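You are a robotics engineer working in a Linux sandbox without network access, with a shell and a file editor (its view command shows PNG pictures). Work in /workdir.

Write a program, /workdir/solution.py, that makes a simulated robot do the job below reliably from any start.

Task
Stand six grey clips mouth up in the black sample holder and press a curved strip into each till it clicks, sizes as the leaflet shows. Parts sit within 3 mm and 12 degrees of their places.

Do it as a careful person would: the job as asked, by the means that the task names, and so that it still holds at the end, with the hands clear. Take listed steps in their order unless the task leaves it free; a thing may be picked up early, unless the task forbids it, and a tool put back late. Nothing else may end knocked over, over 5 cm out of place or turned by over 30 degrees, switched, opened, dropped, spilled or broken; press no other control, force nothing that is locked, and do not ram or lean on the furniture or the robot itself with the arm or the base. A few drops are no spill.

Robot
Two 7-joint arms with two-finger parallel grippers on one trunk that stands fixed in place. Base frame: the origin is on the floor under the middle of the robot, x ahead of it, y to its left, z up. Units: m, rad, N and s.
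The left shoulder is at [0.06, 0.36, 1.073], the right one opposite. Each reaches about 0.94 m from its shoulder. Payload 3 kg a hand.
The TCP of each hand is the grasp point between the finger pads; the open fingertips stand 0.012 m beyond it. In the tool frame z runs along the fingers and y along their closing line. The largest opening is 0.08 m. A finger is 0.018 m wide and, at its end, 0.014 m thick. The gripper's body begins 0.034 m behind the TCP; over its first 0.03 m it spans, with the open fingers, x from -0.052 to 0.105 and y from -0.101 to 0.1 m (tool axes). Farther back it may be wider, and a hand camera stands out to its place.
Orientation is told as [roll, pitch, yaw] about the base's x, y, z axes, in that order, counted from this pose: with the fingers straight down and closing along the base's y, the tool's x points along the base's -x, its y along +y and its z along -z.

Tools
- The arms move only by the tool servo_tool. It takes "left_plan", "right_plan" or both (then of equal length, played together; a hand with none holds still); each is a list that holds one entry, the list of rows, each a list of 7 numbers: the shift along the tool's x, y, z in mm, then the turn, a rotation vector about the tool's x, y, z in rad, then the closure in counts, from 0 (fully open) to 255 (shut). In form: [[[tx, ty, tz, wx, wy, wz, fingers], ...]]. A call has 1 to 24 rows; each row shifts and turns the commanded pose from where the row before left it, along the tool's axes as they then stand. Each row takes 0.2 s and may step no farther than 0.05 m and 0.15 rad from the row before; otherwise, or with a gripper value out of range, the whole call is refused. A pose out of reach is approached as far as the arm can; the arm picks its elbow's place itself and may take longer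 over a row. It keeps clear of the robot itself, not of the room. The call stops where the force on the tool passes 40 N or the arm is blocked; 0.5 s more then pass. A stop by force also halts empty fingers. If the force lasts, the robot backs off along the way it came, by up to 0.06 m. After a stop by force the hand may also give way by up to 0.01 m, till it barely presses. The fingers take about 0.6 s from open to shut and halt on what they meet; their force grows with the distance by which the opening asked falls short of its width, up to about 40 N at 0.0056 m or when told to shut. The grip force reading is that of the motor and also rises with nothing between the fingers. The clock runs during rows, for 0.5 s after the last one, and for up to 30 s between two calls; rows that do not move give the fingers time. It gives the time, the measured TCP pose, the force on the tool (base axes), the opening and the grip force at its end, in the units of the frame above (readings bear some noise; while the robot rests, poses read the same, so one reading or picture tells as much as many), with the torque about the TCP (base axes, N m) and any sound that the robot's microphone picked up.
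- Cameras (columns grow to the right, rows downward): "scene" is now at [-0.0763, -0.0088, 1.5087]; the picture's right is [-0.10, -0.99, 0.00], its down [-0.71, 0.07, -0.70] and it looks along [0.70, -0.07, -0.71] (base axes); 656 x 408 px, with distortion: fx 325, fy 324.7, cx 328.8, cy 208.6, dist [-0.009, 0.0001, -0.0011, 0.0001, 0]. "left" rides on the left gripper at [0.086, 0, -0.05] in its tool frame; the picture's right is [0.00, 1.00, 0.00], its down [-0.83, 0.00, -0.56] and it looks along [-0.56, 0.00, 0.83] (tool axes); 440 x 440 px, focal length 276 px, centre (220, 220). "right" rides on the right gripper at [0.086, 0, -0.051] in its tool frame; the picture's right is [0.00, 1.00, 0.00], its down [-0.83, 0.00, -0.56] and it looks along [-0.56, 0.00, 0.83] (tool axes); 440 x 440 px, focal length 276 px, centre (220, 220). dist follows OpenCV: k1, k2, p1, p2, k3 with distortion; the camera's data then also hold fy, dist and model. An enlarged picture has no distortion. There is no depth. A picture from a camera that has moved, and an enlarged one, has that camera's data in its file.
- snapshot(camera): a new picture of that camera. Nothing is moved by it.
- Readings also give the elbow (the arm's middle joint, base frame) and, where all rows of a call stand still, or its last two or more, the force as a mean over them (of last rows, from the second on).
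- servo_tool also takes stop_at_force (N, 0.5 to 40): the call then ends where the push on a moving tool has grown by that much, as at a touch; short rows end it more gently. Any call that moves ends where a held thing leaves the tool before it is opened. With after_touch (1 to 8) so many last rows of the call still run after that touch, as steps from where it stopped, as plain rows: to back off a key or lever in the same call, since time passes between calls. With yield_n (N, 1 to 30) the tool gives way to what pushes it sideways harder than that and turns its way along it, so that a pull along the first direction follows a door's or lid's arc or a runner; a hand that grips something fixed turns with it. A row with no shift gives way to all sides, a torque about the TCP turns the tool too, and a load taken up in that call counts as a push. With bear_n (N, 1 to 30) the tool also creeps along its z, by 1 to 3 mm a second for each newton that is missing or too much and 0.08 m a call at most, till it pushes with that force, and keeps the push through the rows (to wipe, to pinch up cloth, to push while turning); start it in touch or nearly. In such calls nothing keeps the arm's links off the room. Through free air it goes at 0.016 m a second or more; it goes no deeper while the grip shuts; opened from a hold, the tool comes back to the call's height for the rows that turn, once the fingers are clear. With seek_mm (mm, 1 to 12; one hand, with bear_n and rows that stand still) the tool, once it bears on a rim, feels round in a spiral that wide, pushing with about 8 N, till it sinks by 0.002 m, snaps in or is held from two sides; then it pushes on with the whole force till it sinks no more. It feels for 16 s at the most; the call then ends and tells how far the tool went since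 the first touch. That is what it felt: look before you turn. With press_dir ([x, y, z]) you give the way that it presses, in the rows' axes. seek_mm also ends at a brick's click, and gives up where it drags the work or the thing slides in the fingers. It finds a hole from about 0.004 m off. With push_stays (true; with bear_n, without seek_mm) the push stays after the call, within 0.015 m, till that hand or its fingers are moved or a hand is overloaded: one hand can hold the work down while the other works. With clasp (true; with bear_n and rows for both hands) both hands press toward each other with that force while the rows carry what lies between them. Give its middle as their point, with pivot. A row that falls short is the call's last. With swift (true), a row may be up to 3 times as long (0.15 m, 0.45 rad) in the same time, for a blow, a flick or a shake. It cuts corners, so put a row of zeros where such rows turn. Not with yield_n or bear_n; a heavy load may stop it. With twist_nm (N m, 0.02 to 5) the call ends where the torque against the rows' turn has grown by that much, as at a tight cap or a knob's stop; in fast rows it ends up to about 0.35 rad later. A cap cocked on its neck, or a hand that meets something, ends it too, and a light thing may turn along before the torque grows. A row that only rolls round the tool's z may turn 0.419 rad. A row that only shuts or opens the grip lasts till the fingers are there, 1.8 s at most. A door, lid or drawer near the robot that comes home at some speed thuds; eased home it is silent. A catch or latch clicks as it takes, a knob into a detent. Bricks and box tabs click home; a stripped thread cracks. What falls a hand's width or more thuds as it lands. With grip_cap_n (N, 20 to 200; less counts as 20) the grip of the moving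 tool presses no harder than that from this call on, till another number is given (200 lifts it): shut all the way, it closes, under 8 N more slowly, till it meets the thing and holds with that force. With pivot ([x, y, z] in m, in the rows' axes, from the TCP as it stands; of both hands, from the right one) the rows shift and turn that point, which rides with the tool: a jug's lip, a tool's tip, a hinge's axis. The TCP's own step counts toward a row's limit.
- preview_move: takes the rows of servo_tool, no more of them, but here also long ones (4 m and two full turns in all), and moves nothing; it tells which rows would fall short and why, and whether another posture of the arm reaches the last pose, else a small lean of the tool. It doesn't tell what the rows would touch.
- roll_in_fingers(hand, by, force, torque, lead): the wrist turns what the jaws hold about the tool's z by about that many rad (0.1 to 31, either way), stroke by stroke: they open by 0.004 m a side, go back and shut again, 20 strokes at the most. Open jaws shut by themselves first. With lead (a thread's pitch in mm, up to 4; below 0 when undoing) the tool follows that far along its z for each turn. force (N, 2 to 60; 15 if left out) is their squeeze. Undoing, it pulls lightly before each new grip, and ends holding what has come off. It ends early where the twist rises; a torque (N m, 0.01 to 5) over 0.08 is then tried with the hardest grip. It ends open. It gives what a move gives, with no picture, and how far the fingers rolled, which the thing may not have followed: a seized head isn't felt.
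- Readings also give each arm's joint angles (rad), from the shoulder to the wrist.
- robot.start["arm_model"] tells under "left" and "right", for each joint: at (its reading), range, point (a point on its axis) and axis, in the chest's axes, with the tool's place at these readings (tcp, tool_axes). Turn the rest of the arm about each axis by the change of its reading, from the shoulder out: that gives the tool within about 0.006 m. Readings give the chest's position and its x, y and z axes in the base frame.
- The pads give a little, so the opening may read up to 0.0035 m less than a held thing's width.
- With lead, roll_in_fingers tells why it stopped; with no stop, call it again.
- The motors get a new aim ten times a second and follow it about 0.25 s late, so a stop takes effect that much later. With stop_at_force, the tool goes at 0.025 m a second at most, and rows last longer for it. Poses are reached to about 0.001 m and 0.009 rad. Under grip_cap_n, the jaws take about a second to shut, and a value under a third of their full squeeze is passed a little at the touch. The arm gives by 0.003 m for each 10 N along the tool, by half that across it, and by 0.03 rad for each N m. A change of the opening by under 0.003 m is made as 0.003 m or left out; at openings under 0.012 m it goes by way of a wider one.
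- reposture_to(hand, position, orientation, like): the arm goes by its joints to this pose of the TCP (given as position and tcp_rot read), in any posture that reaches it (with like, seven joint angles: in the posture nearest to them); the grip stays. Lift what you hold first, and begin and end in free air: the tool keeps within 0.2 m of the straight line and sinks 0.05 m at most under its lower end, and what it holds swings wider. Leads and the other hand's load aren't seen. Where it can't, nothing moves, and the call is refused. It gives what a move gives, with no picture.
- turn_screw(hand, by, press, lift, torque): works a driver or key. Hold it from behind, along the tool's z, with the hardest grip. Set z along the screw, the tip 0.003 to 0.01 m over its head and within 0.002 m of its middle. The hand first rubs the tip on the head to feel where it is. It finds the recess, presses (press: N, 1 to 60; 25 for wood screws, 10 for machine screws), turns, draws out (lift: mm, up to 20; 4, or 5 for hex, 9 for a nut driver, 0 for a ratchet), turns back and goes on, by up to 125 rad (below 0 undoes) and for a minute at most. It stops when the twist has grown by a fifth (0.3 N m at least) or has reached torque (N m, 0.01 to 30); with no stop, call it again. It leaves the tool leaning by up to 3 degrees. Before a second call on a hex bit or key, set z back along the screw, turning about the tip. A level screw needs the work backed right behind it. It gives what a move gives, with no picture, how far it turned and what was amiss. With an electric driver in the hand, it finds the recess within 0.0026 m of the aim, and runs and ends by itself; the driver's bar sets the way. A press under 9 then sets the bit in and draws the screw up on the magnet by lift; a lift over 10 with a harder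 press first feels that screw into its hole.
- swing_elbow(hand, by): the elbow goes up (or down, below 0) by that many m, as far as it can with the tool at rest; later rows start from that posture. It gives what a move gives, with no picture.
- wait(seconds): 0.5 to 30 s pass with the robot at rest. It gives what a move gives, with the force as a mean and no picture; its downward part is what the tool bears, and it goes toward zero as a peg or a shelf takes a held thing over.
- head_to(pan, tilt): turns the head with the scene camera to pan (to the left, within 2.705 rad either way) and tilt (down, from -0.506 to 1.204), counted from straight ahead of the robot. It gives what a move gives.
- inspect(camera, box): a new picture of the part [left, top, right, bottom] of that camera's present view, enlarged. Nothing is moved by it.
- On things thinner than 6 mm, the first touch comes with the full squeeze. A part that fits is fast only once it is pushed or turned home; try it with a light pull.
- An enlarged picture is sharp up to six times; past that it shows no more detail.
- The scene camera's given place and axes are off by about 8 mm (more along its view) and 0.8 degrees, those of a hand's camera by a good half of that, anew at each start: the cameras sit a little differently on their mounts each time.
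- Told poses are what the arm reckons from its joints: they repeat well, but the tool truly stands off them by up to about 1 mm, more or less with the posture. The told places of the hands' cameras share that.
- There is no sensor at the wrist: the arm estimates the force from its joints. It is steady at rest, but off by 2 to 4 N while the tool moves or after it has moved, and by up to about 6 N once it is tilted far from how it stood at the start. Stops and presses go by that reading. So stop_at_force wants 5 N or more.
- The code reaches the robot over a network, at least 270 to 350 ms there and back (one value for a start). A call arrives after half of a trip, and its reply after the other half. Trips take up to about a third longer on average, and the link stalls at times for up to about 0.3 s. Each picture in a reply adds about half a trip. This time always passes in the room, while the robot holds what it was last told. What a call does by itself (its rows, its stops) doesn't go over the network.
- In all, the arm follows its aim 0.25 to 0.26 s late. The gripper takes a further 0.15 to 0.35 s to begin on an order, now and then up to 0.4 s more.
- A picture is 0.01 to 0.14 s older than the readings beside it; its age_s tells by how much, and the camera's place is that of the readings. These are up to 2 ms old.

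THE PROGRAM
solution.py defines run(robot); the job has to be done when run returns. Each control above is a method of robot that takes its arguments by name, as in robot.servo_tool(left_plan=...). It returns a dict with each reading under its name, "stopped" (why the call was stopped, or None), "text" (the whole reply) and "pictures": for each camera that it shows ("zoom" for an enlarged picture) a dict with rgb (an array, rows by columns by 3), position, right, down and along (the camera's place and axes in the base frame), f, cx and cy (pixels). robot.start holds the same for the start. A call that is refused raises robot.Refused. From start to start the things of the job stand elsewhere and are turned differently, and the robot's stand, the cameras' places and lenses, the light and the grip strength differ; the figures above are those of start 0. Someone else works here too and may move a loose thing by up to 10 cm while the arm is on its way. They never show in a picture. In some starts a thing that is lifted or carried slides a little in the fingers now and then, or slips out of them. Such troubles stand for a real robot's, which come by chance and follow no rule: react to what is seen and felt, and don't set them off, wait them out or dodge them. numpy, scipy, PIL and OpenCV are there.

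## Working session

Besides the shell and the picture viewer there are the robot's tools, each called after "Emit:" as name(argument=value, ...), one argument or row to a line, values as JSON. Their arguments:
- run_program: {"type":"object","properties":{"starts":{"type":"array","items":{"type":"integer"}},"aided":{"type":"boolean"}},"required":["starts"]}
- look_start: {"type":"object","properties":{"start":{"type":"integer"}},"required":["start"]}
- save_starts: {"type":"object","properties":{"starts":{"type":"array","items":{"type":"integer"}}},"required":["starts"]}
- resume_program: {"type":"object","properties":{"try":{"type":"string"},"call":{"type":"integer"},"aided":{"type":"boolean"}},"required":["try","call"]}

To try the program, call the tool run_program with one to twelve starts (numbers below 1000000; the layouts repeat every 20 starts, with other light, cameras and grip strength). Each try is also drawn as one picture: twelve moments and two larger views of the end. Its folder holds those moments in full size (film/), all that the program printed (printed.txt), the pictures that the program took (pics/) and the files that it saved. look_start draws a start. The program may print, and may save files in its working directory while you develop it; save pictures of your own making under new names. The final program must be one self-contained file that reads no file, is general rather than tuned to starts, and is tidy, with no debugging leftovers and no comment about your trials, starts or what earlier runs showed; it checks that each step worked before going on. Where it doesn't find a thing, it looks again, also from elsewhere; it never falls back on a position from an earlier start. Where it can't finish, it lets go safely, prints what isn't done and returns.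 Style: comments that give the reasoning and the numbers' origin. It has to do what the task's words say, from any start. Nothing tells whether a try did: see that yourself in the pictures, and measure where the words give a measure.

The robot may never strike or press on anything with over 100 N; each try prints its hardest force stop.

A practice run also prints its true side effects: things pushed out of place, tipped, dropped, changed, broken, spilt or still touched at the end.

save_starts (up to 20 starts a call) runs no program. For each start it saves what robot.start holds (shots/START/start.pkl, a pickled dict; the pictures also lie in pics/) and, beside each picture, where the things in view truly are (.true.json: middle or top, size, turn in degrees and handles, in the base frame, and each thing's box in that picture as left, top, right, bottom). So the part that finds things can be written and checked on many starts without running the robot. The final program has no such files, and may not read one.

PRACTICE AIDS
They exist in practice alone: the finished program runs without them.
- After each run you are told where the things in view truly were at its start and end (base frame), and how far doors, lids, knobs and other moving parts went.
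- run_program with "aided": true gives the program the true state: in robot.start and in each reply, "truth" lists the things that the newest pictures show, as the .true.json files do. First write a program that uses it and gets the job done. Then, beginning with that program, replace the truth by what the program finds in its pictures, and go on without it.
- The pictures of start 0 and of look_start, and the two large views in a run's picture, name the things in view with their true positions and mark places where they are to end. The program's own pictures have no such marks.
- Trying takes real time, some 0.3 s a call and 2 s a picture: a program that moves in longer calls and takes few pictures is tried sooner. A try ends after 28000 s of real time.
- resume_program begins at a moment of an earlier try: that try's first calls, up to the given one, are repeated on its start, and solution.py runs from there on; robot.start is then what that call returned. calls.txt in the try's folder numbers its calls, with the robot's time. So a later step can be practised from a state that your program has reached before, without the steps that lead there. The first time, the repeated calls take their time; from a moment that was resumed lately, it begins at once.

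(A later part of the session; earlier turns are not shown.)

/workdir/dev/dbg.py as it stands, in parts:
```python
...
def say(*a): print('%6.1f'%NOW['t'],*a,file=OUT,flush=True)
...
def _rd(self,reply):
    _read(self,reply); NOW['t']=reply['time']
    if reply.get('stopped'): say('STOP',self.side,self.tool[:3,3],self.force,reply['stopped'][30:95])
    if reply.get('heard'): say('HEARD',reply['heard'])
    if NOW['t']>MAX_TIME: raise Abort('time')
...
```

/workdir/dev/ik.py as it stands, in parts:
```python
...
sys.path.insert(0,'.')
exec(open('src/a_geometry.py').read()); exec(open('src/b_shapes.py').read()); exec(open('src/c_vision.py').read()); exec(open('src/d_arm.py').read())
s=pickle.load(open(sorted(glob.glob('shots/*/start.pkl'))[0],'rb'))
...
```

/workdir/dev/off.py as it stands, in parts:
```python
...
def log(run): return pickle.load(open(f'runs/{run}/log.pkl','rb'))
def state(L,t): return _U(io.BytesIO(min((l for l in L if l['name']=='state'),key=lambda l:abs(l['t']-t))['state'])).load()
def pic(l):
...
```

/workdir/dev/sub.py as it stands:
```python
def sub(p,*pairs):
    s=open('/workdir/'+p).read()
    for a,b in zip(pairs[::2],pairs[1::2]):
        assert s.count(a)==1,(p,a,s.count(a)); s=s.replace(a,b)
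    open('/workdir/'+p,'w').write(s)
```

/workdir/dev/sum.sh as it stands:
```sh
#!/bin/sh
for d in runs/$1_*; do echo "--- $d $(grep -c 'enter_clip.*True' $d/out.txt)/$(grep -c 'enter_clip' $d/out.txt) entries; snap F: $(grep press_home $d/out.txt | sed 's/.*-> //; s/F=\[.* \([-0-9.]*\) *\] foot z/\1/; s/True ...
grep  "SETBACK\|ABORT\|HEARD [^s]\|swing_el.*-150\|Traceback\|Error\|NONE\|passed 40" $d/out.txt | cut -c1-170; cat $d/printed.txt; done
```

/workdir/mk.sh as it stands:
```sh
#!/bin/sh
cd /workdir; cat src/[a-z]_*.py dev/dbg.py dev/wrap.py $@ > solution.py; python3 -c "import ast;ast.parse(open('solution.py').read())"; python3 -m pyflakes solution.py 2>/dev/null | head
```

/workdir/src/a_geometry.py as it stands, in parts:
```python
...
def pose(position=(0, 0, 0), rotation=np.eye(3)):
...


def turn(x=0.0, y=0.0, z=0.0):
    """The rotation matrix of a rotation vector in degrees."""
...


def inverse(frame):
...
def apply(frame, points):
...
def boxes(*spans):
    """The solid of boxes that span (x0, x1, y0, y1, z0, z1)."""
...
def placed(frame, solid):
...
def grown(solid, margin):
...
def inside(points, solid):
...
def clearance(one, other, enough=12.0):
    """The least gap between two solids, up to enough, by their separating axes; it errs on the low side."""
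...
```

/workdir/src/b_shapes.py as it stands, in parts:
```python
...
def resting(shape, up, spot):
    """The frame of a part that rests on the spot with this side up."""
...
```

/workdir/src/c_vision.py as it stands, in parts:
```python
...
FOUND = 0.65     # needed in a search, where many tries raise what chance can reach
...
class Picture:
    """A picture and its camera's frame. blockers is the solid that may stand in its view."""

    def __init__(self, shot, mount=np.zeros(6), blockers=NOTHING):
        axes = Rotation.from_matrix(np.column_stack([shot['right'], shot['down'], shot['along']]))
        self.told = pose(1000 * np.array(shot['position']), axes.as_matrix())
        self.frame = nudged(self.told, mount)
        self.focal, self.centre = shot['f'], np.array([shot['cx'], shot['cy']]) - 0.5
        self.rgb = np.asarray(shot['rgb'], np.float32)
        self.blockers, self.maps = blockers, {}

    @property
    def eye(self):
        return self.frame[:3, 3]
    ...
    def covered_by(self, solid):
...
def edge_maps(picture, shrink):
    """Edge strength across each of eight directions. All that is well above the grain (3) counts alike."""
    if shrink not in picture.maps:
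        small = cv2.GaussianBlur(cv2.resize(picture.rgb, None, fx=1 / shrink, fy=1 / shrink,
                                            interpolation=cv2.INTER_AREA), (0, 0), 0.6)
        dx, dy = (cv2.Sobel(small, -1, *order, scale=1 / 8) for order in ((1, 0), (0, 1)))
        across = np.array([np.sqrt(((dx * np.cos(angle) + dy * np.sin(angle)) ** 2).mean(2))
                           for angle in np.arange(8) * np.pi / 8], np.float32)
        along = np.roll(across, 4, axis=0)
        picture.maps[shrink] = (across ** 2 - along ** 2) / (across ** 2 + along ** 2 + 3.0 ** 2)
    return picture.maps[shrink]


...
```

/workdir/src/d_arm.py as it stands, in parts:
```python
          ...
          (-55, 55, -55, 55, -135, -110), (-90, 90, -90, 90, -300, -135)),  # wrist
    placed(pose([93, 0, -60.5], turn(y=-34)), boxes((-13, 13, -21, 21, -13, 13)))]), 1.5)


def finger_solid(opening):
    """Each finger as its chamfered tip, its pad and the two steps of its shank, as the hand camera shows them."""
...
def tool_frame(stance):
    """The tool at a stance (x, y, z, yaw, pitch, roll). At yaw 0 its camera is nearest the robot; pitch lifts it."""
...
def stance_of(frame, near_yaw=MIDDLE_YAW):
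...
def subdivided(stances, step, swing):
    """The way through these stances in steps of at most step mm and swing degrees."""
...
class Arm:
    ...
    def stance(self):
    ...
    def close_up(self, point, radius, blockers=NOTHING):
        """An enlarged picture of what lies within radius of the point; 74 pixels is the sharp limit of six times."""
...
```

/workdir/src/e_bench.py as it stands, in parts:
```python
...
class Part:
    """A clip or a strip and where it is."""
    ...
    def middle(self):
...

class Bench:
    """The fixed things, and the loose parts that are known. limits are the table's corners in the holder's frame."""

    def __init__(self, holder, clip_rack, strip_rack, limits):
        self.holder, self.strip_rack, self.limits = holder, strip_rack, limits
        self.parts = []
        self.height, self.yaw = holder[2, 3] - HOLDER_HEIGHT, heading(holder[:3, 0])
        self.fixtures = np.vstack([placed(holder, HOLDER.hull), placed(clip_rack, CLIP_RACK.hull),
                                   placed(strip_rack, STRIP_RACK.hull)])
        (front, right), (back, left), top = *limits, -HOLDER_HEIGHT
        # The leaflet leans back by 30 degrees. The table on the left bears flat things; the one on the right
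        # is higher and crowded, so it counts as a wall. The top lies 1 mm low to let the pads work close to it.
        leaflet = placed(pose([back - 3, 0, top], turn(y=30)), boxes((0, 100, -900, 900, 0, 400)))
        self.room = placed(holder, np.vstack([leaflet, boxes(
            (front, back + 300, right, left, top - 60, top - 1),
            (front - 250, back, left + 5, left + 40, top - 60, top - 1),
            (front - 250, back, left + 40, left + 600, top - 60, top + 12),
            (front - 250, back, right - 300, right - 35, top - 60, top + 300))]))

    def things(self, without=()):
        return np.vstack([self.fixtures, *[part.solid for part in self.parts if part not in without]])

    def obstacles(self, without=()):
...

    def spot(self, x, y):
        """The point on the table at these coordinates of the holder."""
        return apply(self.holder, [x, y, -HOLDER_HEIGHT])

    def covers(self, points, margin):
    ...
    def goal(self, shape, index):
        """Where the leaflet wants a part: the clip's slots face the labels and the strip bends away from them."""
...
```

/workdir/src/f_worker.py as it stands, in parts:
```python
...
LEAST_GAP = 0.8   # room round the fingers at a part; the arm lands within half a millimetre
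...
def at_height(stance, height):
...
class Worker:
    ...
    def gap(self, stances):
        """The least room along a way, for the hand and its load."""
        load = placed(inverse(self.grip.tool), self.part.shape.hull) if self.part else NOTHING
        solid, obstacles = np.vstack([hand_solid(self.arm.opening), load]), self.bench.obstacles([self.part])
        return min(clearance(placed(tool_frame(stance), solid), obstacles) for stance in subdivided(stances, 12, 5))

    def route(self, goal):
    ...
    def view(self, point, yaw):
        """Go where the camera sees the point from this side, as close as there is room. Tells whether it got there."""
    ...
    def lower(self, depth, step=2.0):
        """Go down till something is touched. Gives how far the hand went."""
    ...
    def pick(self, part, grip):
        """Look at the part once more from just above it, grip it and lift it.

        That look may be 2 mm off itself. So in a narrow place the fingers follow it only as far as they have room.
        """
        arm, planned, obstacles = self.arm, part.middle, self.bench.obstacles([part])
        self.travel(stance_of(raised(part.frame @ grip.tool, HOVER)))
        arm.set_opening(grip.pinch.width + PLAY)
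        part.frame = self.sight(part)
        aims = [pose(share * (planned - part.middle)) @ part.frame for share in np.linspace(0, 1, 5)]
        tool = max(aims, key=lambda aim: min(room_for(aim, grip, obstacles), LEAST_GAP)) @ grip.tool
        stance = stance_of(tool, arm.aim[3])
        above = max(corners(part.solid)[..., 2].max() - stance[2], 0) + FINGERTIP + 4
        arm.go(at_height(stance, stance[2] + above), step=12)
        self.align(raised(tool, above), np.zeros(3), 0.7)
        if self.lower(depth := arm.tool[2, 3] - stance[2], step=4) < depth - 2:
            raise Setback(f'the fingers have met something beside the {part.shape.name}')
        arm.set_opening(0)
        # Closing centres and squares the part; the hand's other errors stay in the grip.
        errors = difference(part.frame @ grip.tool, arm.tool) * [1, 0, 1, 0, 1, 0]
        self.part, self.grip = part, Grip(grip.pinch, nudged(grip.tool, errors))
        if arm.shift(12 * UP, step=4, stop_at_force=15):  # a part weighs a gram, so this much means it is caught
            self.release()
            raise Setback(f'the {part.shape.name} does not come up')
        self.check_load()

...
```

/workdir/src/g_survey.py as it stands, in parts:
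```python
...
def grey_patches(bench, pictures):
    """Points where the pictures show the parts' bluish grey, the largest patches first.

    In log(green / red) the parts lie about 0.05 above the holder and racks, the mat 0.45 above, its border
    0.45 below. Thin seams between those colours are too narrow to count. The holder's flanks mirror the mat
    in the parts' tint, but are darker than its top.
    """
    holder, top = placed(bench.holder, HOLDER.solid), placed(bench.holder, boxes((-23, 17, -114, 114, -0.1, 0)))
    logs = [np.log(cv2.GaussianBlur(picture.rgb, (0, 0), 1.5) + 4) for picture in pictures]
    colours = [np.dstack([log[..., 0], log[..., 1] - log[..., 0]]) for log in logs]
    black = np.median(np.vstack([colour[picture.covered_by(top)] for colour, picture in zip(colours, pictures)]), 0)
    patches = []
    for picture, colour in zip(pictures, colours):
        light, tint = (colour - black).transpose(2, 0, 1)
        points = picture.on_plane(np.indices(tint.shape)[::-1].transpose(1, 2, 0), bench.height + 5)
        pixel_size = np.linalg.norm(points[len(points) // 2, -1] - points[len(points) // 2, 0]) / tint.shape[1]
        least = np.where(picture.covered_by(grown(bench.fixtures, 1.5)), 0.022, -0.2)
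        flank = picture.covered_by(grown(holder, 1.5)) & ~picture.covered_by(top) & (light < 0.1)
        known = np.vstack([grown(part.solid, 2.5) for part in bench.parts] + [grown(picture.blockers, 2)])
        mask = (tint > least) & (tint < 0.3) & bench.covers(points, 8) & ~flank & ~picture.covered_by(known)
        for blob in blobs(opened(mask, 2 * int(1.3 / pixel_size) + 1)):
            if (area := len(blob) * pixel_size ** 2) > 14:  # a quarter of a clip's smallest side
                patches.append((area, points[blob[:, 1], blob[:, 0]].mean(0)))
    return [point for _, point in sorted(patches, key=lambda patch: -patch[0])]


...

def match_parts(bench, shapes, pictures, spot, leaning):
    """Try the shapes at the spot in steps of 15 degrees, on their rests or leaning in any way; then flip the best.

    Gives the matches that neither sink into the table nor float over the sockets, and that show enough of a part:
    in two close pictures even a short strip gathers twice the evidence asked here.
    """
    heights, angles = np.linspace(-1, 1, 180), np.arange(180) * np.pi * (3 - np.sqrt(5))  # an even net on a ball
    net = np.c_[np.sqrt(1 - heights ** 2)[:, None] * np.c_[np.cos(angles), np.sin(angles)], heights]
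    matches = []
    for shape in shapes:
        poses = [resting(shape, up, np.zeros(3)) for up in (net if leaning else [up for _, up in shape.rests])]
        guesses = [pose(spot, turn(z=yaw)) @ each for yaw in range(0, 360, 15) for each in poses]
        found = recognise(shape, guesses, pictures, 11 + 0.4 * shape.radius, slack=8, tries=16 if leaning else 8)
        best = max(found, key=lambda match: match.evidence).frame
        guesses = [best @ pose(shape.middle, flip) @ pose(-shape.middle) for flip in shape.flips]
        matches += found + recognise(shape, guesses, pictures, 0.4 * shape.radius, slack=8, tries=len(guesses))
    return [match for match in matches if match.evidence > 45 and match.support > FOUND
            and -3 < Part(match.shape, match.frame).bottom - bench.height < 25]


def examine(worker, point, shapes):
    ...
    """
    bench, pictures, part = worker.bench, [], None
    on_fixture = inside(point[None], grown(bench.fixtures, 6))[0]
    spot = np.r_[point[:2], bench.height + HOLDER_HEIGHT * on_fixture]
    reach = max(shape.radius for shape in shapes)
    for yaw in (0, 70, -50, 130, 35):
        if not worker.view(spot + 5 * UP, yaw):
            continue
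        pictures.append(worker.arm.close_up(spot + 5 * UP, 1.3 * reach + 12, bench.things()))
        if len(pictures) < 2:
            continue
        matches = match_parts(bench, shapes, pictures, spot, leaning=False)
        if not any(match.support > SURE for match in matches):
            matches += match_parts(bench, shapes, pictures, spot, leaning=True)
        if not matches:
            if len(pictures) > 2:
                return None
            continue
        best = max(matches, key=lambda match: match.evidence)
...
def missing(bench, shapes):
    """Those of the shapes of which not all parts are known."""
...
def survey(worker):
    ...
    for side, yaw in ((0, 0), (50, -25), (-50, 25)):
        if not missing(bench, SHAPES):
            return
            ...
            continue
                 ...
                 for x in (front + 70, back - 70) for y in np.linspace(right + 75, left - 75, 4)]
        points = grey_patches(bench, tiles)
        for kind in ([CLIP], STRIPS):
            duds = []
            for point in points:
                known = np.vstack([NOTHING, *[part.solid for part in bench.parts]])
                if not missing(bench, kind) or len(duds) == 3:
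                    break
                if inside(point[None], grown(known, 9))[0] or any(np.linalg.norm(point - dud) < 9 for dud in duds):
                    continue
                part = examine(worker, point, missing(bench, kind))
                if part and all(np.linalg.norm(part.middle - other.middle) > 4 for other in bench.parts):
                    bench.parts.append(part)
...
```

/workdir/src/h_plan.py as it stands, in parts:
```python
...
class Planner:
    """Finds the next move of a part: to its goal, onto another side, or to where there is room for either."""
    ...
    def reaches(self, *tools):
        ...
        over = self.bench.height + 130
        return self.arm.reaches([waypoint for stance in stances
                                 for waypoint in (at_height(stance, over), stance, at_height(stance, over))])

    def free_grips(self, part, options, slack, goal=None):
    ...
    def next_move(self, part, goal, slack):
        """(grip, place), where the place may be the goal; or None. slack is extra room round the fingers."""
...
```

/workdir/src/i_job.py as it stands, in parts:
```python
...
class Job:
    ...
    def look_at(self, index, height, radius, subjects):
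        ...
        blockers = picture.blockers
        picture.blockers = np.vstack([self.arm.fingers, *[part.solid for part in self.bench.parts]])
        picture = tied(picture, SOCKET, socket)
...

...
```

Emit:
resume_program(
  try="042_start79",
  call=773,
)

```text
start 79: the program ran to its end; ended at 1463 s after 3 calls; force stops 0; side effects: sh clip1 is still touched; picture: runs/043_start79/film.png
truly, at the start (base frame, m): upright grey clip middle [0.612, -0.225, 0.75], turned -42.0 degrees; upright grey clip middle [0.622, -0.323, 0.747], turned -67.0 degrees; upright grey clip middle [0.651, -0.011, 0.747], turned -139.0 degrees; upright grey clip middle [0.577, 0.068, 0.747], turned 28.0 degrees; upright grey clip middle [0.57, -0.21, 0.742], turned 94.0 degrees; upright grey clip middle [0.525, -0.251, 0.747], turned -60.0 degrees; short sample strip middle [0.712, -0.154, 0.762], turned -90.0 degrees; short sample strip middle [0.712, -0.046, 0.762], turned -90.0 degrees; medium sample strip middle [0.717, -0.19, 0.765], turned -90.0 degrees; medium sample strip middle [0.717, -0.082, 0.765], turned -90.0 degrees; long sample strip middle [0.725, -0.01, 0.768], turned -90.0 degrees; long sample strip middle [0.725, -0.118, 0.768], turned -90.0 degrees; yellow packet middle [0.7, 0.252, 0.75], turned -85.0 degrees; white sample box left lid wing middle [0.61, 0.252, 0.741], turned to 0.0 degrees (shut 90.0, open 0.0); orange packet middle [0.7, 0.34, 0.75], turned -94.0 degrees; white sample box left back ear middle [0.62, 0.356, 0.741], turned to 0.0 degrees (shut 90.0, open 0.0)
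truly, at the end (base frame, m): upright grey clip middle [0.515, -0.228, 0.763], turned -149.0 degrees; upright grey clip middle [0.61, -0.082, 0.755], turned -90.0 degrees; upright grey clip middle [0.61, -0.01, 0.755], turned -90.0 degrees; upright grey clip middle [0.61, -0.046, 0.755], turned -90.0 degrees; upright grey clip middle [0.57, -0.21, 0.742], turned 94.0 degrees; short sample strip middle [0.712, -0.154, 0.762], turned -90.0 degrees; short sample strip middle [0.712, -0.046, 0.762], turned -90.0 degrees; medium sample strip middle [0.717, -0.19, 0.765], turned -90.0 degrees; medium sample strip middle [0.717, -0.082, 0.765], turned -90.0 degrees; long sample strip middle [0.725, -0.01, 0.768], turned -90.0 degrees; long sample strip middle [0.725, -0.118, 0.768], turned -90.0 degrees; white sample box right side middle [0.369, 0.462, 0.741], turned to 0.0 degrees (shut 90.0, open 0.0); white sample box right back ear middle [0.37, 0.356, 0.741], turned to 0.0 degrees (shut 90.0, open 0.0); white sample box middle [0.495, 0.462, 0.741], turned -180.0 degrees; white sample box back wall middle [0.495, 0.356, 0.741], turned to -0.0 degrees (shut 90.0, open 0.0); leaflet middle [0.844, -0.13, 0.873], turned -90.0 degrees
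truly, parts that move: white sample box left lid wing turns from 90 (shut) to 0 (open) degrees: 0 at the start, 0 to 0 on the way, 0 at the end; white sample box left back ear turns from 90 (shut) to 0 (open) degrees: 0 at the start, 0 to 0 on the way, 0 at the end; white sample box right side turns from 90 (shut) to 0 (open) degrees: 0 at the start, 0 to 0 on the way, 0 at the end; white sample box right back ear turns from 90 (shut) to 0 (open) degrees: 0 at the start, 0 to 0 on the way, 0 at the end; white sample box back wall turns from 90 (shut) to 0 (open) degrees: -0 at the start, -0 to -0 on the way, -0 at the end; white sample box lid flap turns from 90 (shut) to 0 (open) degrees: 0 at the start, 0 to 0 on the way, 0 at the end; white sample box lid turns from 90 (shut) to 0 (open) degrees: 0 at the start, 0 to 0 on the way, 0 at the end
stopped stopped in row 1 (right hand): the arm was blocked (forearm on something outside); the commanded pose is now the measured one
text time: 1460.4
left_position: [0.3999, 0.4197, 1.0503]
left_tcp_rot: [0.0, 0.0, 0.0]
left_ft_force: [0.4, 0.1, 1.3]
left_wrist_torque: [-0.21, 0.09, 0.01]
left_width: 0.0799
left_finger_force: 0.1
left_joint angles: [-0.047, -0.625, -0.122, 2.716, -0.082, 1.049, -0.105]
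left_elbow: [-0.0589, 0.364, 1.377]
right_position: [0.5042, -0.2348, 0.7777]
right_tcp_rot: [-0.007, -0.803, 0.533]
right_ft_force: [-0.7, 1.0, -0.2]
right_wrist_torque: [0.01, -0.28, 0.01]
right_width: 0.003
right_finger_force: 45.2
right_joint angles: [-1.415, 1.417, 1.051, 2.512, -2.726, 0.602, 1.161]
right_elbow: [0.18, -0.6639, 1.0809]
right joints allow a turn about the tool's z of: [1.222, -5.236]
the right forearm leant on something, up to 22 N
chest position: [-0.0002, -0.0, 1.0729]
chest axes: [[1.0, 0.0, 0.0], [0.0, 1.0, 0.0001], [0.0, -0.0001, 1.0]]
head pan, tilt: [0.0, 0.798]
stops so far: 1
stopped in row 1 (right hand): the arm was blocked (forearm on something outside); the commanded pose is now the measured one
right_position [0.5042, -0.2348, 0.7777]
right_tcp_rot [-0.007, -0.803, 0.533]
right_ft_force [-0.7, 1.0, -0.2]
right_wrist_torque [0.01, -0.28, 0.01]
right_width 0.003
right_finger_force 45.2
right_joint angles [-1.415, 1.417, 1.051, 2.512, -2.726, 0.602, 1.161]
right_elbow [0.18, -0.6639, 1.0809]
right joints allow a turn about the tool's z of [1.222, -5.236]
```

View /workdir/runs/043_start79/film.png

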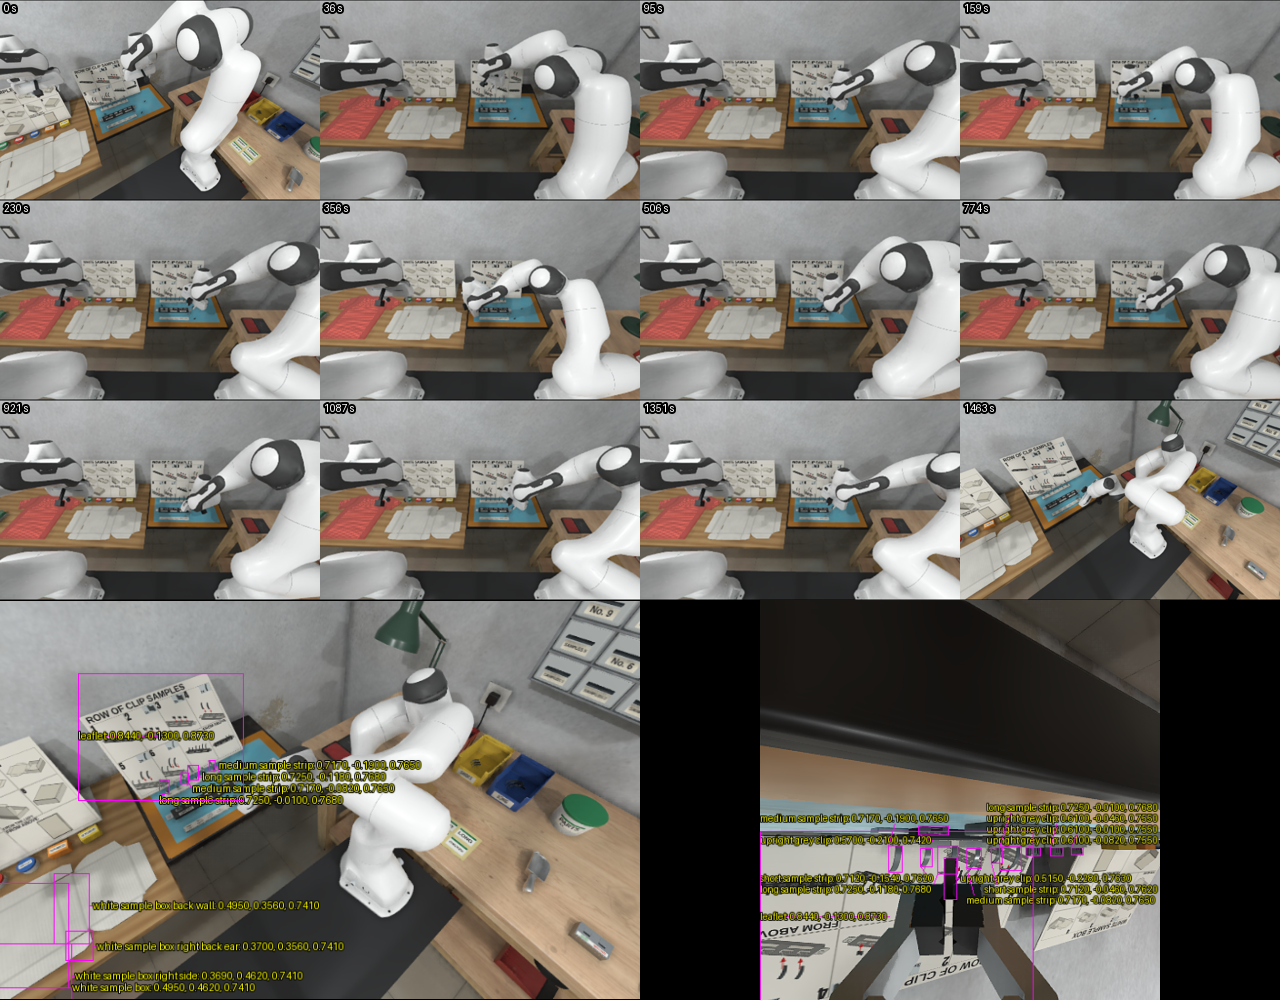

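```bash
cd /workdir; ls runs/043_start79/pics; python3 - <<'E'
import pickle,glob,pprint
s=pickle.load(open(sorted(glob.glob('shots/*/start.pkl'))[0],'rb'))
pprint.pprint(s['arm_model']['right'],width=200)
print([k for k in s])
E
```

```text
835_scene.json
835_scene.png
836_right.json
836_right.png
{'at': [-0.01431, -0.22166, -0.00227, 2.36911, -0.00227, 0.99501, -0.01676],
 'axis': [[0.0, 0.0, 1.0], [0.0142, 0.9999, 0.0], [-0.2199, 0.0031, 0.9755], [0.0164, 0.9999, 0.0005], [0.8382, -0.0135, -0.5452], [0.0152, 0.9999, -0.0013], [-0.0008, -0.0013, -1.0]],
 'point': [[0.06, -0.36, 0.0], [0.06, -0.36, 0.0], [-0.0095, -0.359, 0.3083], [0.071, -0.3603, 0.3264], [0.4378, -0.3663, 0.1862], [0.4378, -0.3663, 0.1862], [0.5257, -0.3678, 0.0791]],
 'range': [[-2.86234, 2.86234], [-1.72788, 1.72788], [-2.86234, 2.86234], [0.10472, 3.03687], [-2.86234, 2.86234], [-0.57596, 3.12414], [-3.64774, 2.07694]],
 'slides': [False, False, False, False, False, False, False],
 'tcp': [0.5256, -0.3679, -0.0209],
 'tool_axes': [[-1.0, -0.0016, 0.0008], [-0.0016, 1.0, -0.0013], [-0.0008, -0.0013, -1.0]]}
['stopped', 'text', 'time', 'left_position', 'left_tcp_rot', 'left_ft_force', 'left_wrist_torque', 'left_width', 'left_finger_force', 'left_joint angles', 'left_elbow', 'right_position', 'right_tcp_rot', 'right_ft_force', 'right_wrist_torque', 'right_width', 'right_finger_force', 'right_joint angles', 'right_elbow', 'chest position', 'chest axes', 'head pan, tilt', 'pictures', 'arm_model']
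```

```bash
cd /workdir; cat > dev/fk.py <<'E'
import pickle,glob,numpy as np
from scipy.spatial.transform import Rotation as R
_M=pickle.load(open(sorted(glob.glob('shots/*/start.pkl'))[0],'rb'))['arm_model']['right']
def fk(q,M=_M):
    Rm,t=np.eye(3),np.zeros(3); P=[];A=[]
    for qi,at,p,a in zip(q,M['at'],np.array(M['point']),np.array(M['axis'])):
        P.append(Rm@p+t); A.append(Rm@a)
        r=R.from_rotvec(a*(qi-at)).as_matrix(); t=t+Rm@(p-r@p); Rm=Rm@r
    P.append(Rm@np.array(M['tcp'])+t)
    return (np.array(P)+[0,0,1.073])*1000,np.array(A)
E
python3 - <<'E'
exec(open('dev/fk.py').read())
np.set_printoptions(precision=2,suppress=True)
P,A=fk([-1.415, 1.417, 1.051, 2.512, -2.726, 0.602, 1.161]); print(np.c_[P[:7],A]); print(P[7])
E
```

```text
[[  60.   -360.   1073.      0.      0.      1.  ]
 [  60.   -360.   1073.      0.99    0.16    0.  ]
 [ 108.51 -668.51 1121.44    0.15   -0.98    0.15]
 [ 180.24 -663.55 1080.95    0.47    0.21    0.86]
 [ 394.5  -390.56  897.09    0.39    0.82   -0.41]
 [ 394.5  -390.56  897.09   -0.75    0.02   -0.66]
 [ 441.65 -270.04  847.58    0.62    0.36   -0.7 ]]
[ 503.91 -234.14  778.04]
```

View /workdir/runs/043_start79/pics/835_scene.png

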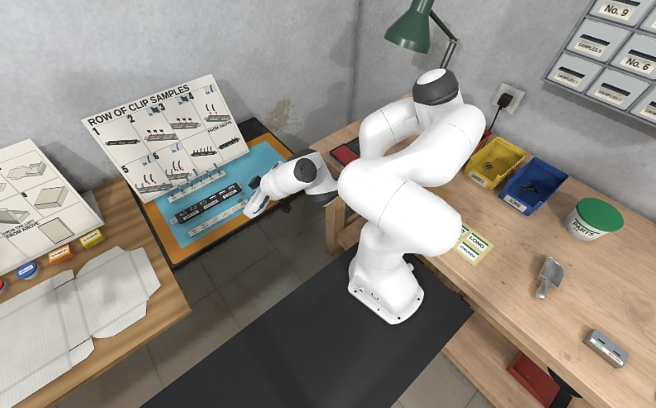

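```bash
cd /workdir; python3 - <<'E'
import json,numpy as np,cv2
d=json.load(open('runs/043_start79/pics/835_scene.json')); print(d)
im=cv2.imread('runs/043_start79/pics/835_scene.png'); cv2.imwrite('pics/z.png',cv2.resize(im[100:300,240:440],None,fx=5,fy=5,interpolation=cv2.INTER_CUBIC))
def pl(u,v,h):
    r=np.array(d['right'])*(u-d['cx'])/d['f']+np.array(d['down'])*(v-d['cy'])/d['f']+np.array(d['along']); p=np.array(d['position']); return np.round(p+r*(h-p[2])/r[2],3)
for uv in [(310,148),(337,196),(545,405),(450,296),(343,155)]: print(uv,pl(*uv,0.82))
E
grep -h "ink pad" runs/042_start60/*.txt | head -2; python3 - <<'E'
import json,glob
for f in sorted(glob.glob('/workdir/shots/*/pics/*scene.true.json'))[:20]:
    d=json.load(open(f)); T=d['things'] if isinstance(d,dict) else d
    h=[t for t in T if 'holder' in t['name']]
    print(f.split('/')[3],[(t['name'],t.get('middle') or t.get('top'),t.get('size')) for t in T if any(k in t['name'] for k in('holder','ink','table','bench'))])
E
```

```text
{'position': [-0.1038, -0.0507, 1.4958], 'right': [-0.6442, -0.7649, 0.0], 'down': [-0.622, 0.5239, -0.5819], 'along': [0.4451, -0.3748, -0.8133], 'f': 271.2, 'cx': 328.8, 'cy': 208.6, 'fy': 270.9, 'dist': [-0.009, 0.0001, -0.0011, 0.0001, 0], 'model': 'radial', 'age_s': 0.024}
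(310, 148) [ 0.518 -0.485  0.82 ]
(337, 196) [ 0.287 -0.414  0.82 ]
(545, 405) [-0.388 -0.382  0.82 ]
(450, 296) [-0.133 -0.421  0.82 ]
(343, 155) [ 0.413 -0.552  0.82 ]
0 []
1 [('ink pad', None, [0.11, 0.144, 0.016])]
10 []
11 []
12 []
13 []
14 []
15 []
16 []
17 []
18 [('ink pad', None, [0.11, 0.144, 0.016])]
19 []
2 []
3 []
4 []
5 []
6 [('ink pad', None, [0.11, 0.144, 0.016])]
7 [('ink pad', None, [0.11, 0.144, 0.016])]
8 [('ink pad', None, [0.11, 0.144, 0.016])]
9 [('ink pad', None, [0.11, 0.144, 0.016])]
```

View /workdir/pics/z.png

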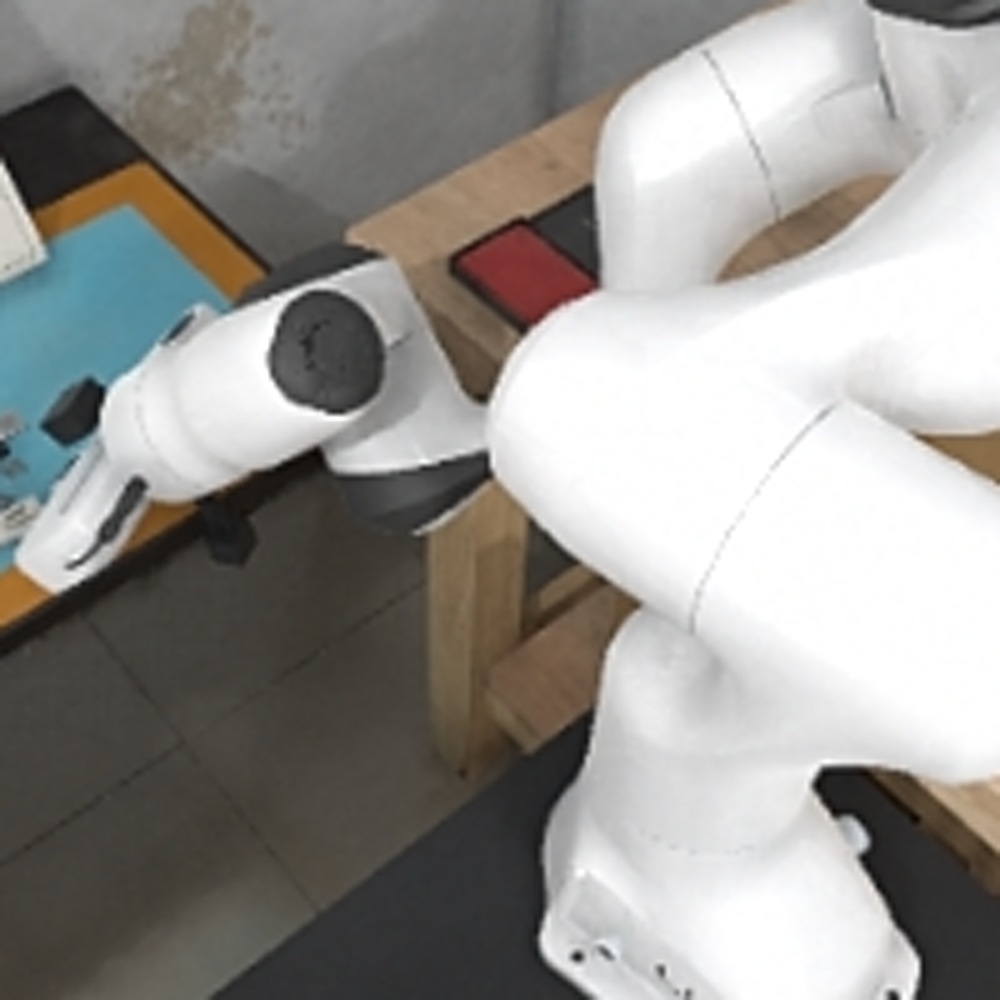

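```bash
cd /workdir/dev; cat > /tmp/e.py <<'E'
from sub import sub
sub('src/c_vision.py',
'''    """A picture and its camera's frame. blockers is the solid that may stand in its view."""
''','''    """A picture and its camera's frame.

    blockers is the solid that may stand in its view. A search passes over what the solid known covers.
    """
''',
'''        self.blockers, self.maps = blockers, {}
''','''        self.blockers, self.known, self.maps = blockers, NOTHING, {}
''',
'''        picture.maps[shrink] = (across ** 2 - along ** 2) / (across ** 2 + along ** 2 + 3.0 ** 2)
''','''        new = cv2.resize(np.float32(~picture.covered_by(picture.known)), small.shape[1::-1])
        picture.maps[shrink] = new * (across ** 2 - along ** 2) / (across ** 2 + along ** 2 + 3.0 ** 2)
''')
sub('src/e_bench.py',
'''    def things(self, without=()):
        return np.vstack([self.fixtures, *[part.solid for part in self.parts if part not in without]])
''','''    def things(self, without=()):
        return np.vstack([self.fixtures, solid_of(part for part in self.parts if part not in without)])
''',
'''class Bench:
''','''def solid_of(parts):
    return np.vstack([NOTHING, *[part.solid for part in parts]])


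class Bench:
''')
sub('src/i_job.py',
'''np.vstack([self.arm.fingers, *[part.solid for part in self.bench.parts]])''','''np.vstack([self.arm.fingers, solid_of(self.bench.parts)])''')
sub('src/g_survey.py',
'''        known = np.vstack([grown(part.solid, 2.5) for part in bench.parts] + [grown(picture.blockers, 2)])
''','''        known = np.vstack([grown(solid_of(bench.parts), 2.5), grown(picture.blockers, 2)])
''',
'''def match_parts(bench, shapes, pictures, spot, leaning):
    """Try the shapes at the spot in steps of 15 degrees, on their rests or leaning in any way; then flip the best.

    Gives the matches that neither sink into the table nor float over the sockets, and that show enough of a part:
    in two close pictures even a short strip gathers twice the evidence asked here.
    """
''','''def plausible(bench, match):
    """Whether enough of a part is seen, in a place where it can be.

    In two close pictures even a short strip gathers twice the evidence asked here. A part neither sinks into the
    table nor floats over the sockets, and a clip that stands in a socket still has over half of its edges outside.
    """
    return (match.evidence > 45 and match.support > FOUND
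            and -3 < Part(match.shape, match.frame).bottom - bench.height < 25
            and inside(apply(match.frame, match.shape.points), bench.things()).mean() < 0.6)


def match_parts(bench, shapes, pictures, spot, leaning):
    """Try the shapes at the spot in steps of 15 degrees, on their rests or leaning in any way; then flip the best."""
''',
'''    return [match for match in matches if match.evidence > 45 and match.support > FOUND
            and -3 < Part(match.shape, match.frame).bottom - bench.height < 25]
''','''    return [match for match in matches if plausible(bench, match)]
''',
'''        pictures.append(worker.arm.close_up(spot + 5 * UP, 1.3 * reach + 12, bench.things()))
''','''        pictures.append(worker.arm.close_up(spot + 5 * UP, 1.3 * reach + 12, bench.things()))
        pictures[-1].known = grown(solid_of(bench.parts), 1.5)  # or a neighbour with more edges would be found again
''',
'''        points = grey_patches(bench, tiles)
''','''        points, count = grey_patches(bench, tiles), len(bench.parts)
''',
'''                known = np.vstack([NOTHING, *[part.solid for part in bench.parts]])
                if not missing(bench, kind) or len(duds) == 3:
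                    break
                if inside(point[None], grown(known, 9))[0] or any(np.linalg.norm(point - dud) < 9 for dud in duds):
                    continue
''','''                if not missing(bench, kind) or len(duds) == 3:
                    break
                just_found = inside(point[None], grown(solid_of(bench.parts[count:]), 9))[0]
                if just_found or any(np.linalg.norm(point - dud) < 9 for dud in duds):
                    continue
''')
E
PYTHONPATH=. python3 /tmp/e.py; cd ..; sed -i 's/p.blockers,p.maps=l\[.told.\],\(.*\),{}; return p/p.blockers,p.maps=l["told"],\1,{}; p.known=NOTHING; return p/' dev/off.py; tail -2 dev/off.py
cat > /tmp/t.py <<'E'
exec(open('dev/off.py').read())
print('share in socket',(CLIP.points[:,2]<5.8).mean(), (CLIP.points[:,0]<-7.2+5.8).mean())
def test(run,t0,t1,point,ts,extra=()):
    L=log(run); j=state(L,ts); b=j.bench; b.parts+=list(extra)
    print(run,t0,[p.middle for p in b.parts if p.shape is CLIP])
    E=[l for l in L if l['name']=='examine' and t0<l['t']<=t1]
    for n in range(2,len(E)+1):
        P=[pic(l) for l in E[:n]]
        for p in P: p.known=grown(solid_of(b.parts),1.5)
        t=time.time(); M=match_parts(b,[CLIP],P,np.r_[point[:2],b.height],False)
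        M.sort(key=lambda m:-m.evidence)
        print(n,[(round(m.evidence),round(m.support,2),Part(CLIP,m.frame).middle.round(1),m.frame[2,:3].round(1)) for m in M[:2]],'%.1fs'%(time.time()-t))
test('042_start79',190,233.1,[580,-227.6],190.3)
test('042_start79',416,461.7,[580,-227.6],402.3)
test('042_start72',338.3,423.8,[560.2,-126],219.9)
E
python3 /tmp/t.py
```

```text
def pic(l):
    p=Picture.__new__(Picture); p.told,p.frame,p.focal,p.centre,p.rgb,p.blockers,p.maps=l["told"],l['frame'],l['focal'],l['centre'],l['rgb'].astype(np.float32),l['blockers'],{}; p.known=NOTHING; return p
share in socket 0.46904315196998125 0.4371482176360225
042_start79 190 [array([ 569.05, -209.63,  741.34]), array([575.52,  69.09, 746.09]), array([ 621.13, -322.05,  746.09]), array([649.6 ,  -9.55, 746.09]), array([ 524.47, -250.95,  746.09])]
2 [(265, np.float64(0.87), array([ 579. , -228. ,  747.6]), array([1., 0., 0.])), (262, np.float64(0.87), array([ 578.5, -227.6,  747.9]), array([-1.,  0.,  0.]))] 3.4s
3 [(442, np.float64(0.88), array([ 578.6, -227.6,  747.7]), array([ 1.,  0., -0.])), (441, np.float64(0.88), array([ 578.6, -227.6,  747.7]), array([ 1.,  0., -0.]))] 4.2s
4 [(582, np.float64(0.88), array([ 578.7, -227.7,  747.7]), array([ 1.,  0., -0.])), (578, np.float64(0.87), array([ 578.7, -227.6,  747.6]), array([ 1.,  0., -0.]))] 6.1s
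5 [(671, np.float64(0.88), array([ 578.6, -227.7,  747.8]), array([ 1.,  0., -0.])), (664, np.float64(0.87), array([ 578.6, -227.7,  747.8]), array([ 1.,  0., -0.]))] 7.4s
042_start79 416 [array([ 569.05, -209.63,  741.34]), array([609.24, -44.6 , 754.09]), array([ 621.13, -322.05,  746.09]), array([609.78,  -8.63, 754.09])]
2 [(286, np.float64(0.89), array([ 578.8, -227.5,  747.5]), array([ 1., -0., -0.])), (264, np.float64(0.87), array([ 578.8, -227.6,  747.6]), array([-1., -0.,  0.]))] 3.0s
3 [(450, np.float64(0.88), array([ 578.8, -227.9,  747.7]), array([ 1.,  0., -0.])), (443, np.float64(0.88), array([ 578.8, -227.7,  747.7]), array([ 1., -0., -0.]))] 4.8s
4 [(579, np.float64(0.88), array([ 578.8, -227.8,  747.8]), array([ 1.,  0., -0.])), (579, np.float64(0.88), array([ 578.8, -227.8,  747.7]), array([ 1.,  0., -0.]))] 6.3s
5 [(682, np.float64(0.88), array([ 578.8, -227.8,  747.8]), array([ 1.,  0., -0.])), (676, np.float64(0.87), array([ 578.8, -227.8,  747.8]), array([ 1.,  0., -0.]))] 9.7s
042_start72 338.3 [array([ 603.16, -270.26,  746.64]), array([561.02,  -9.78, 754.64]), array([ 616.86, -143.62,  746.64]), array([437.21,  -7.09, 746.64]), array([495.46, -45.32, 744.8 ])]
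2 [] 2.1s
3 [] 3.7s
```

```bash
cd /workdir/dev; cat > /tmp/e.py <<'E'
from sub import sub
sub('src/d_arm.py',
'''boxes((-13, 13, -21, 21, -13, 13)))]), 1.5)
''','''boxes((-13, 13, -21, 21, -13, 13)))]), 1.5)
# The forearm ends 207 mm behind the TCP and off to one side. The arm picks that side, so it may be anywhere in a disc.
FOREARM = boxes(*[(-x, x, -y, y, -260, -155) for x, y in ((250, 100), (180, 180), (100, 250))])
''')
sub('src/e_bench.py',
'''        # The leaflet leans back by 30 degrees. The table on the left bears flat things; the one on the right
        # is higher and crowded, so it counts as a wall. The top lies 1 mm low to let the pads work close to it.
        leaflet = placed(pose([back - 3, 0, top], turn(y=30)), boxes((0, 100, -900, 900, 0, 400)))
''','''        # The leaflet leans back by 30 degrees. The table on the left bears flat things. The one on the right is
        # 80 mm higher and crowded, so for the hand it counts as a wall; the forearm has to pass over its edge.
        # The top lies 1 mm low to let the pads work close to it.
        leaflet = placed(pose([back - 3, 0, top], turn(y=30)), boxes((0, 100, -900, 900, 0, 400)))
        self.side_table = placed(holder, boxes((front - 600, front + 80, right - 600, right - 10, top - 60, top + 95)))
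''',
'''right - 300, right - 35, top - 60''','''right - 300, right - 10, top - 60''',
'''    def spot(self, x, y):
''','''    def forearm_gap(self, tool):
        return clearance(placed(tool, FOREARM), self.side_table)

    def spot(self, x, y):
''')
sub('src/f_worker.py',
'''        """The least room along a way, for the hand and its load."""
''','''        """The least room along a way, for the forearm, the hand and its load."""
''',
'''        return min(clearance(placed(tool_frame(stance), solid), obstacles) for stance in subdivided(stances, 12, 5))
''','''        return min(min(clearance(placed(tool, solid), obstacles), self.bench.forearm_gap(tool))
                   for tool in map(tool_frame, subdivided(stances, 12, 5)))
''',
'''        if self.lower(depth := arm.tool[2, 3] - stance[2], step=4) < depth - 2:
''','''        # A touch on the table ends up to 3 mm short, as the arm backs off; one on a lying clip, 5 mm or more.
        if self.lower(depth := arm.tool[2, 3] - stance[2], step=4) < depth - 4:
''')
sub('src/h_plan.py',
'''        return self.arm.reaches([waypoint for stance in stances
                                 for waypoint in (at_height(stance, over), stance, at_height(stance, over))])
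''','''        return min(map(self.bench.forearm_gap, tools)) > LEAST_GAP and self.arm.reaches(
            [waypoint for stance in stances for waypoint in (at_height(stance, over), stance, at_height(stance, over))])
''')
sub('dev/dbg.py',
'''    if reply.get('heard')''','''    for ln in reply['text'].split('\\n'):
        if 'leant' in ln or 'touch' in ln and 'since' not in ln: say('CONTACT',ln,self.stance if hasattr(self,'aim') else '')
    if reply.get('heard')''')
E
PYTHONPATH=. python3 /tmp/e.py; cd ..; sed -i 's/"SETBACK\\|/"SETBACK\\|CONTACT\\|/' dev/sum.sh; cat dev/sum.sh | tail -1
cat > /tmp/t.py <<'E'
exec(open('dev/off.py').read())
L=log('042_start79'); j=state(L,1392.9); b0=j.bench
b=Bench(b0.holder,b0.holder@pose([-70,0,-2]),b0.strip_rack,b0.limits); b.fixtures=b0.fixtures
for s in ([504.4,-234.8,777.7,30,-46,0],[529.7,-254.2,753.3,0,-46,0],[529.7,-254.2,753.3,-30,-46,0],[506,43,753.3,0,-46,0],[506,-200,753.3,0,-46,0],[500,-440,753.3,0,0,0],[500,-440,753.3,0,-15,0],[500,-440,753.3,90,-15,0]):
    print(s,b.forearm_gap(tool_frame(np.array(s))))
class A: 
    def reaches(self,s): return True
pl=Planner(A(),b)
import collections
rng=np.random.default_rng(0); C=collections.Counter()
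for k in range(120):
    sh=SHAPES[0 if k%2 else rng.integers(1,4)]; up=sh.rests[rng.integers(len(sh.rests))][1]
    p=Part(sh,pose(b.spot(rng.uniform(-140,100),rng.uniform(-330,150)),turn(z=rng.uniform(0,360)))@resting(sh,up,np.zeros(3)))
    if clearance(p.solid,b.fixtures)<3: continue
    b.parts=[p]; goal=b.goal(sh,3); seq=[]
    for n in range(8):
        m=pl.next_move(p,goal,0)
        if m is None: seq.append('NONE'); break
        if m[1] is goal: seq.append('goal'); break
        s=stance_of(m[1]@m[0].tool); loc=apply(inverse(b.holder),s[:3])
        seq.append('tip(%d,%d,%d)'%(loc[0],loc[1],round(s[3])) if s[4]<-40 else 'carry'); p.frame=m[1]
    C[len(seq),seq[-1]]+=1
    if k<40 or seq[-1]!='goal': print(sh.name,seq)
print(C)
E
python3 /tmp/t.py
```

```text
grep  "SETBACK\|CONTACT\|ABORT\|HEARD [^s]\|swing_el.*-150\|Traceback\|Error\|NONE\|passed 40" $d/out.txt | cut -c1-170; cat $d/printed.txt; done
[504.4, -234.8, 777.7, 30, -46, 0] -62.11429482840953
[529.7, -254.2, 753.3, 0, -46, 0] -24.761138164840986
[529.7, -254.2, 753.3, -30, -46, 0] 12.0
[506, 43, 753.3, 0, -46, 0] 12.0
[506, -200, 753.3, 0, -46, 0] 12.0
[500, -440, 753.3, 0, 0, 0] 12.0
[500, -440, 753.3, 0, -15, 0] 4.176411155257028
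[500, -440, 753.3, 90, -15, 0] 4.176411155257028
long strip ['NONE']
clip ['NONE']
clip ['tip(-124,-227,-30)', 'goal']
long strip ['tip(-128,119,0)', 'goal']
medium strip ['goal']
clip ['tip(-126,-105,0)', 'tip(-124,-102,-30)', 'goal']
clip ['tip(-99,-202,-30)', 'goal']
long strip ['goal']
clip ['goal']
medium strip ['tip(-102,-200,-30)', 'goal']
clip ['carry', 'tip(-126,-105,0)', 'tip(-124,-102,-30)', 'goal']
clip ['carry', 'tip(-100,144,0)', 'goal']
clip ['goal']
medium strip ['goal']
clip ['NONE']
long strip ['NONE']
clip ['carry', 'goal']
clip ['tip(-108,144,0)', 'tip(-100,144,0)', 'goal']
medium strip ['tip(-128,119,0)', 'goal']
clip ['NONE']
long strip ['carry', 'tip(-102,-175,-30)', 'goal']
clip ['goal']
clip ['goal']
medium strip ['carry', 'tip(-102,-200,-30)', 'goal']
clip ['goal']
short strip ['tip(-128,44,0)', 'NONE']
short strip ['carry', 'tip(-128,-80,0)', 'NONE']
short strip ['NONE']
clip ['NONE']
short strip ['tip(-128,-80,0)', 'NONE']
clip ['NONE']
Counter({(3, 'goal'): 26, (2, 'goal'): 15, (1, 'goal'): 14, (1, 'NONE'): 8, (4, 'goal'): 7, (2, 'NONE'): 2, (3, 'NONE'): 1})
```

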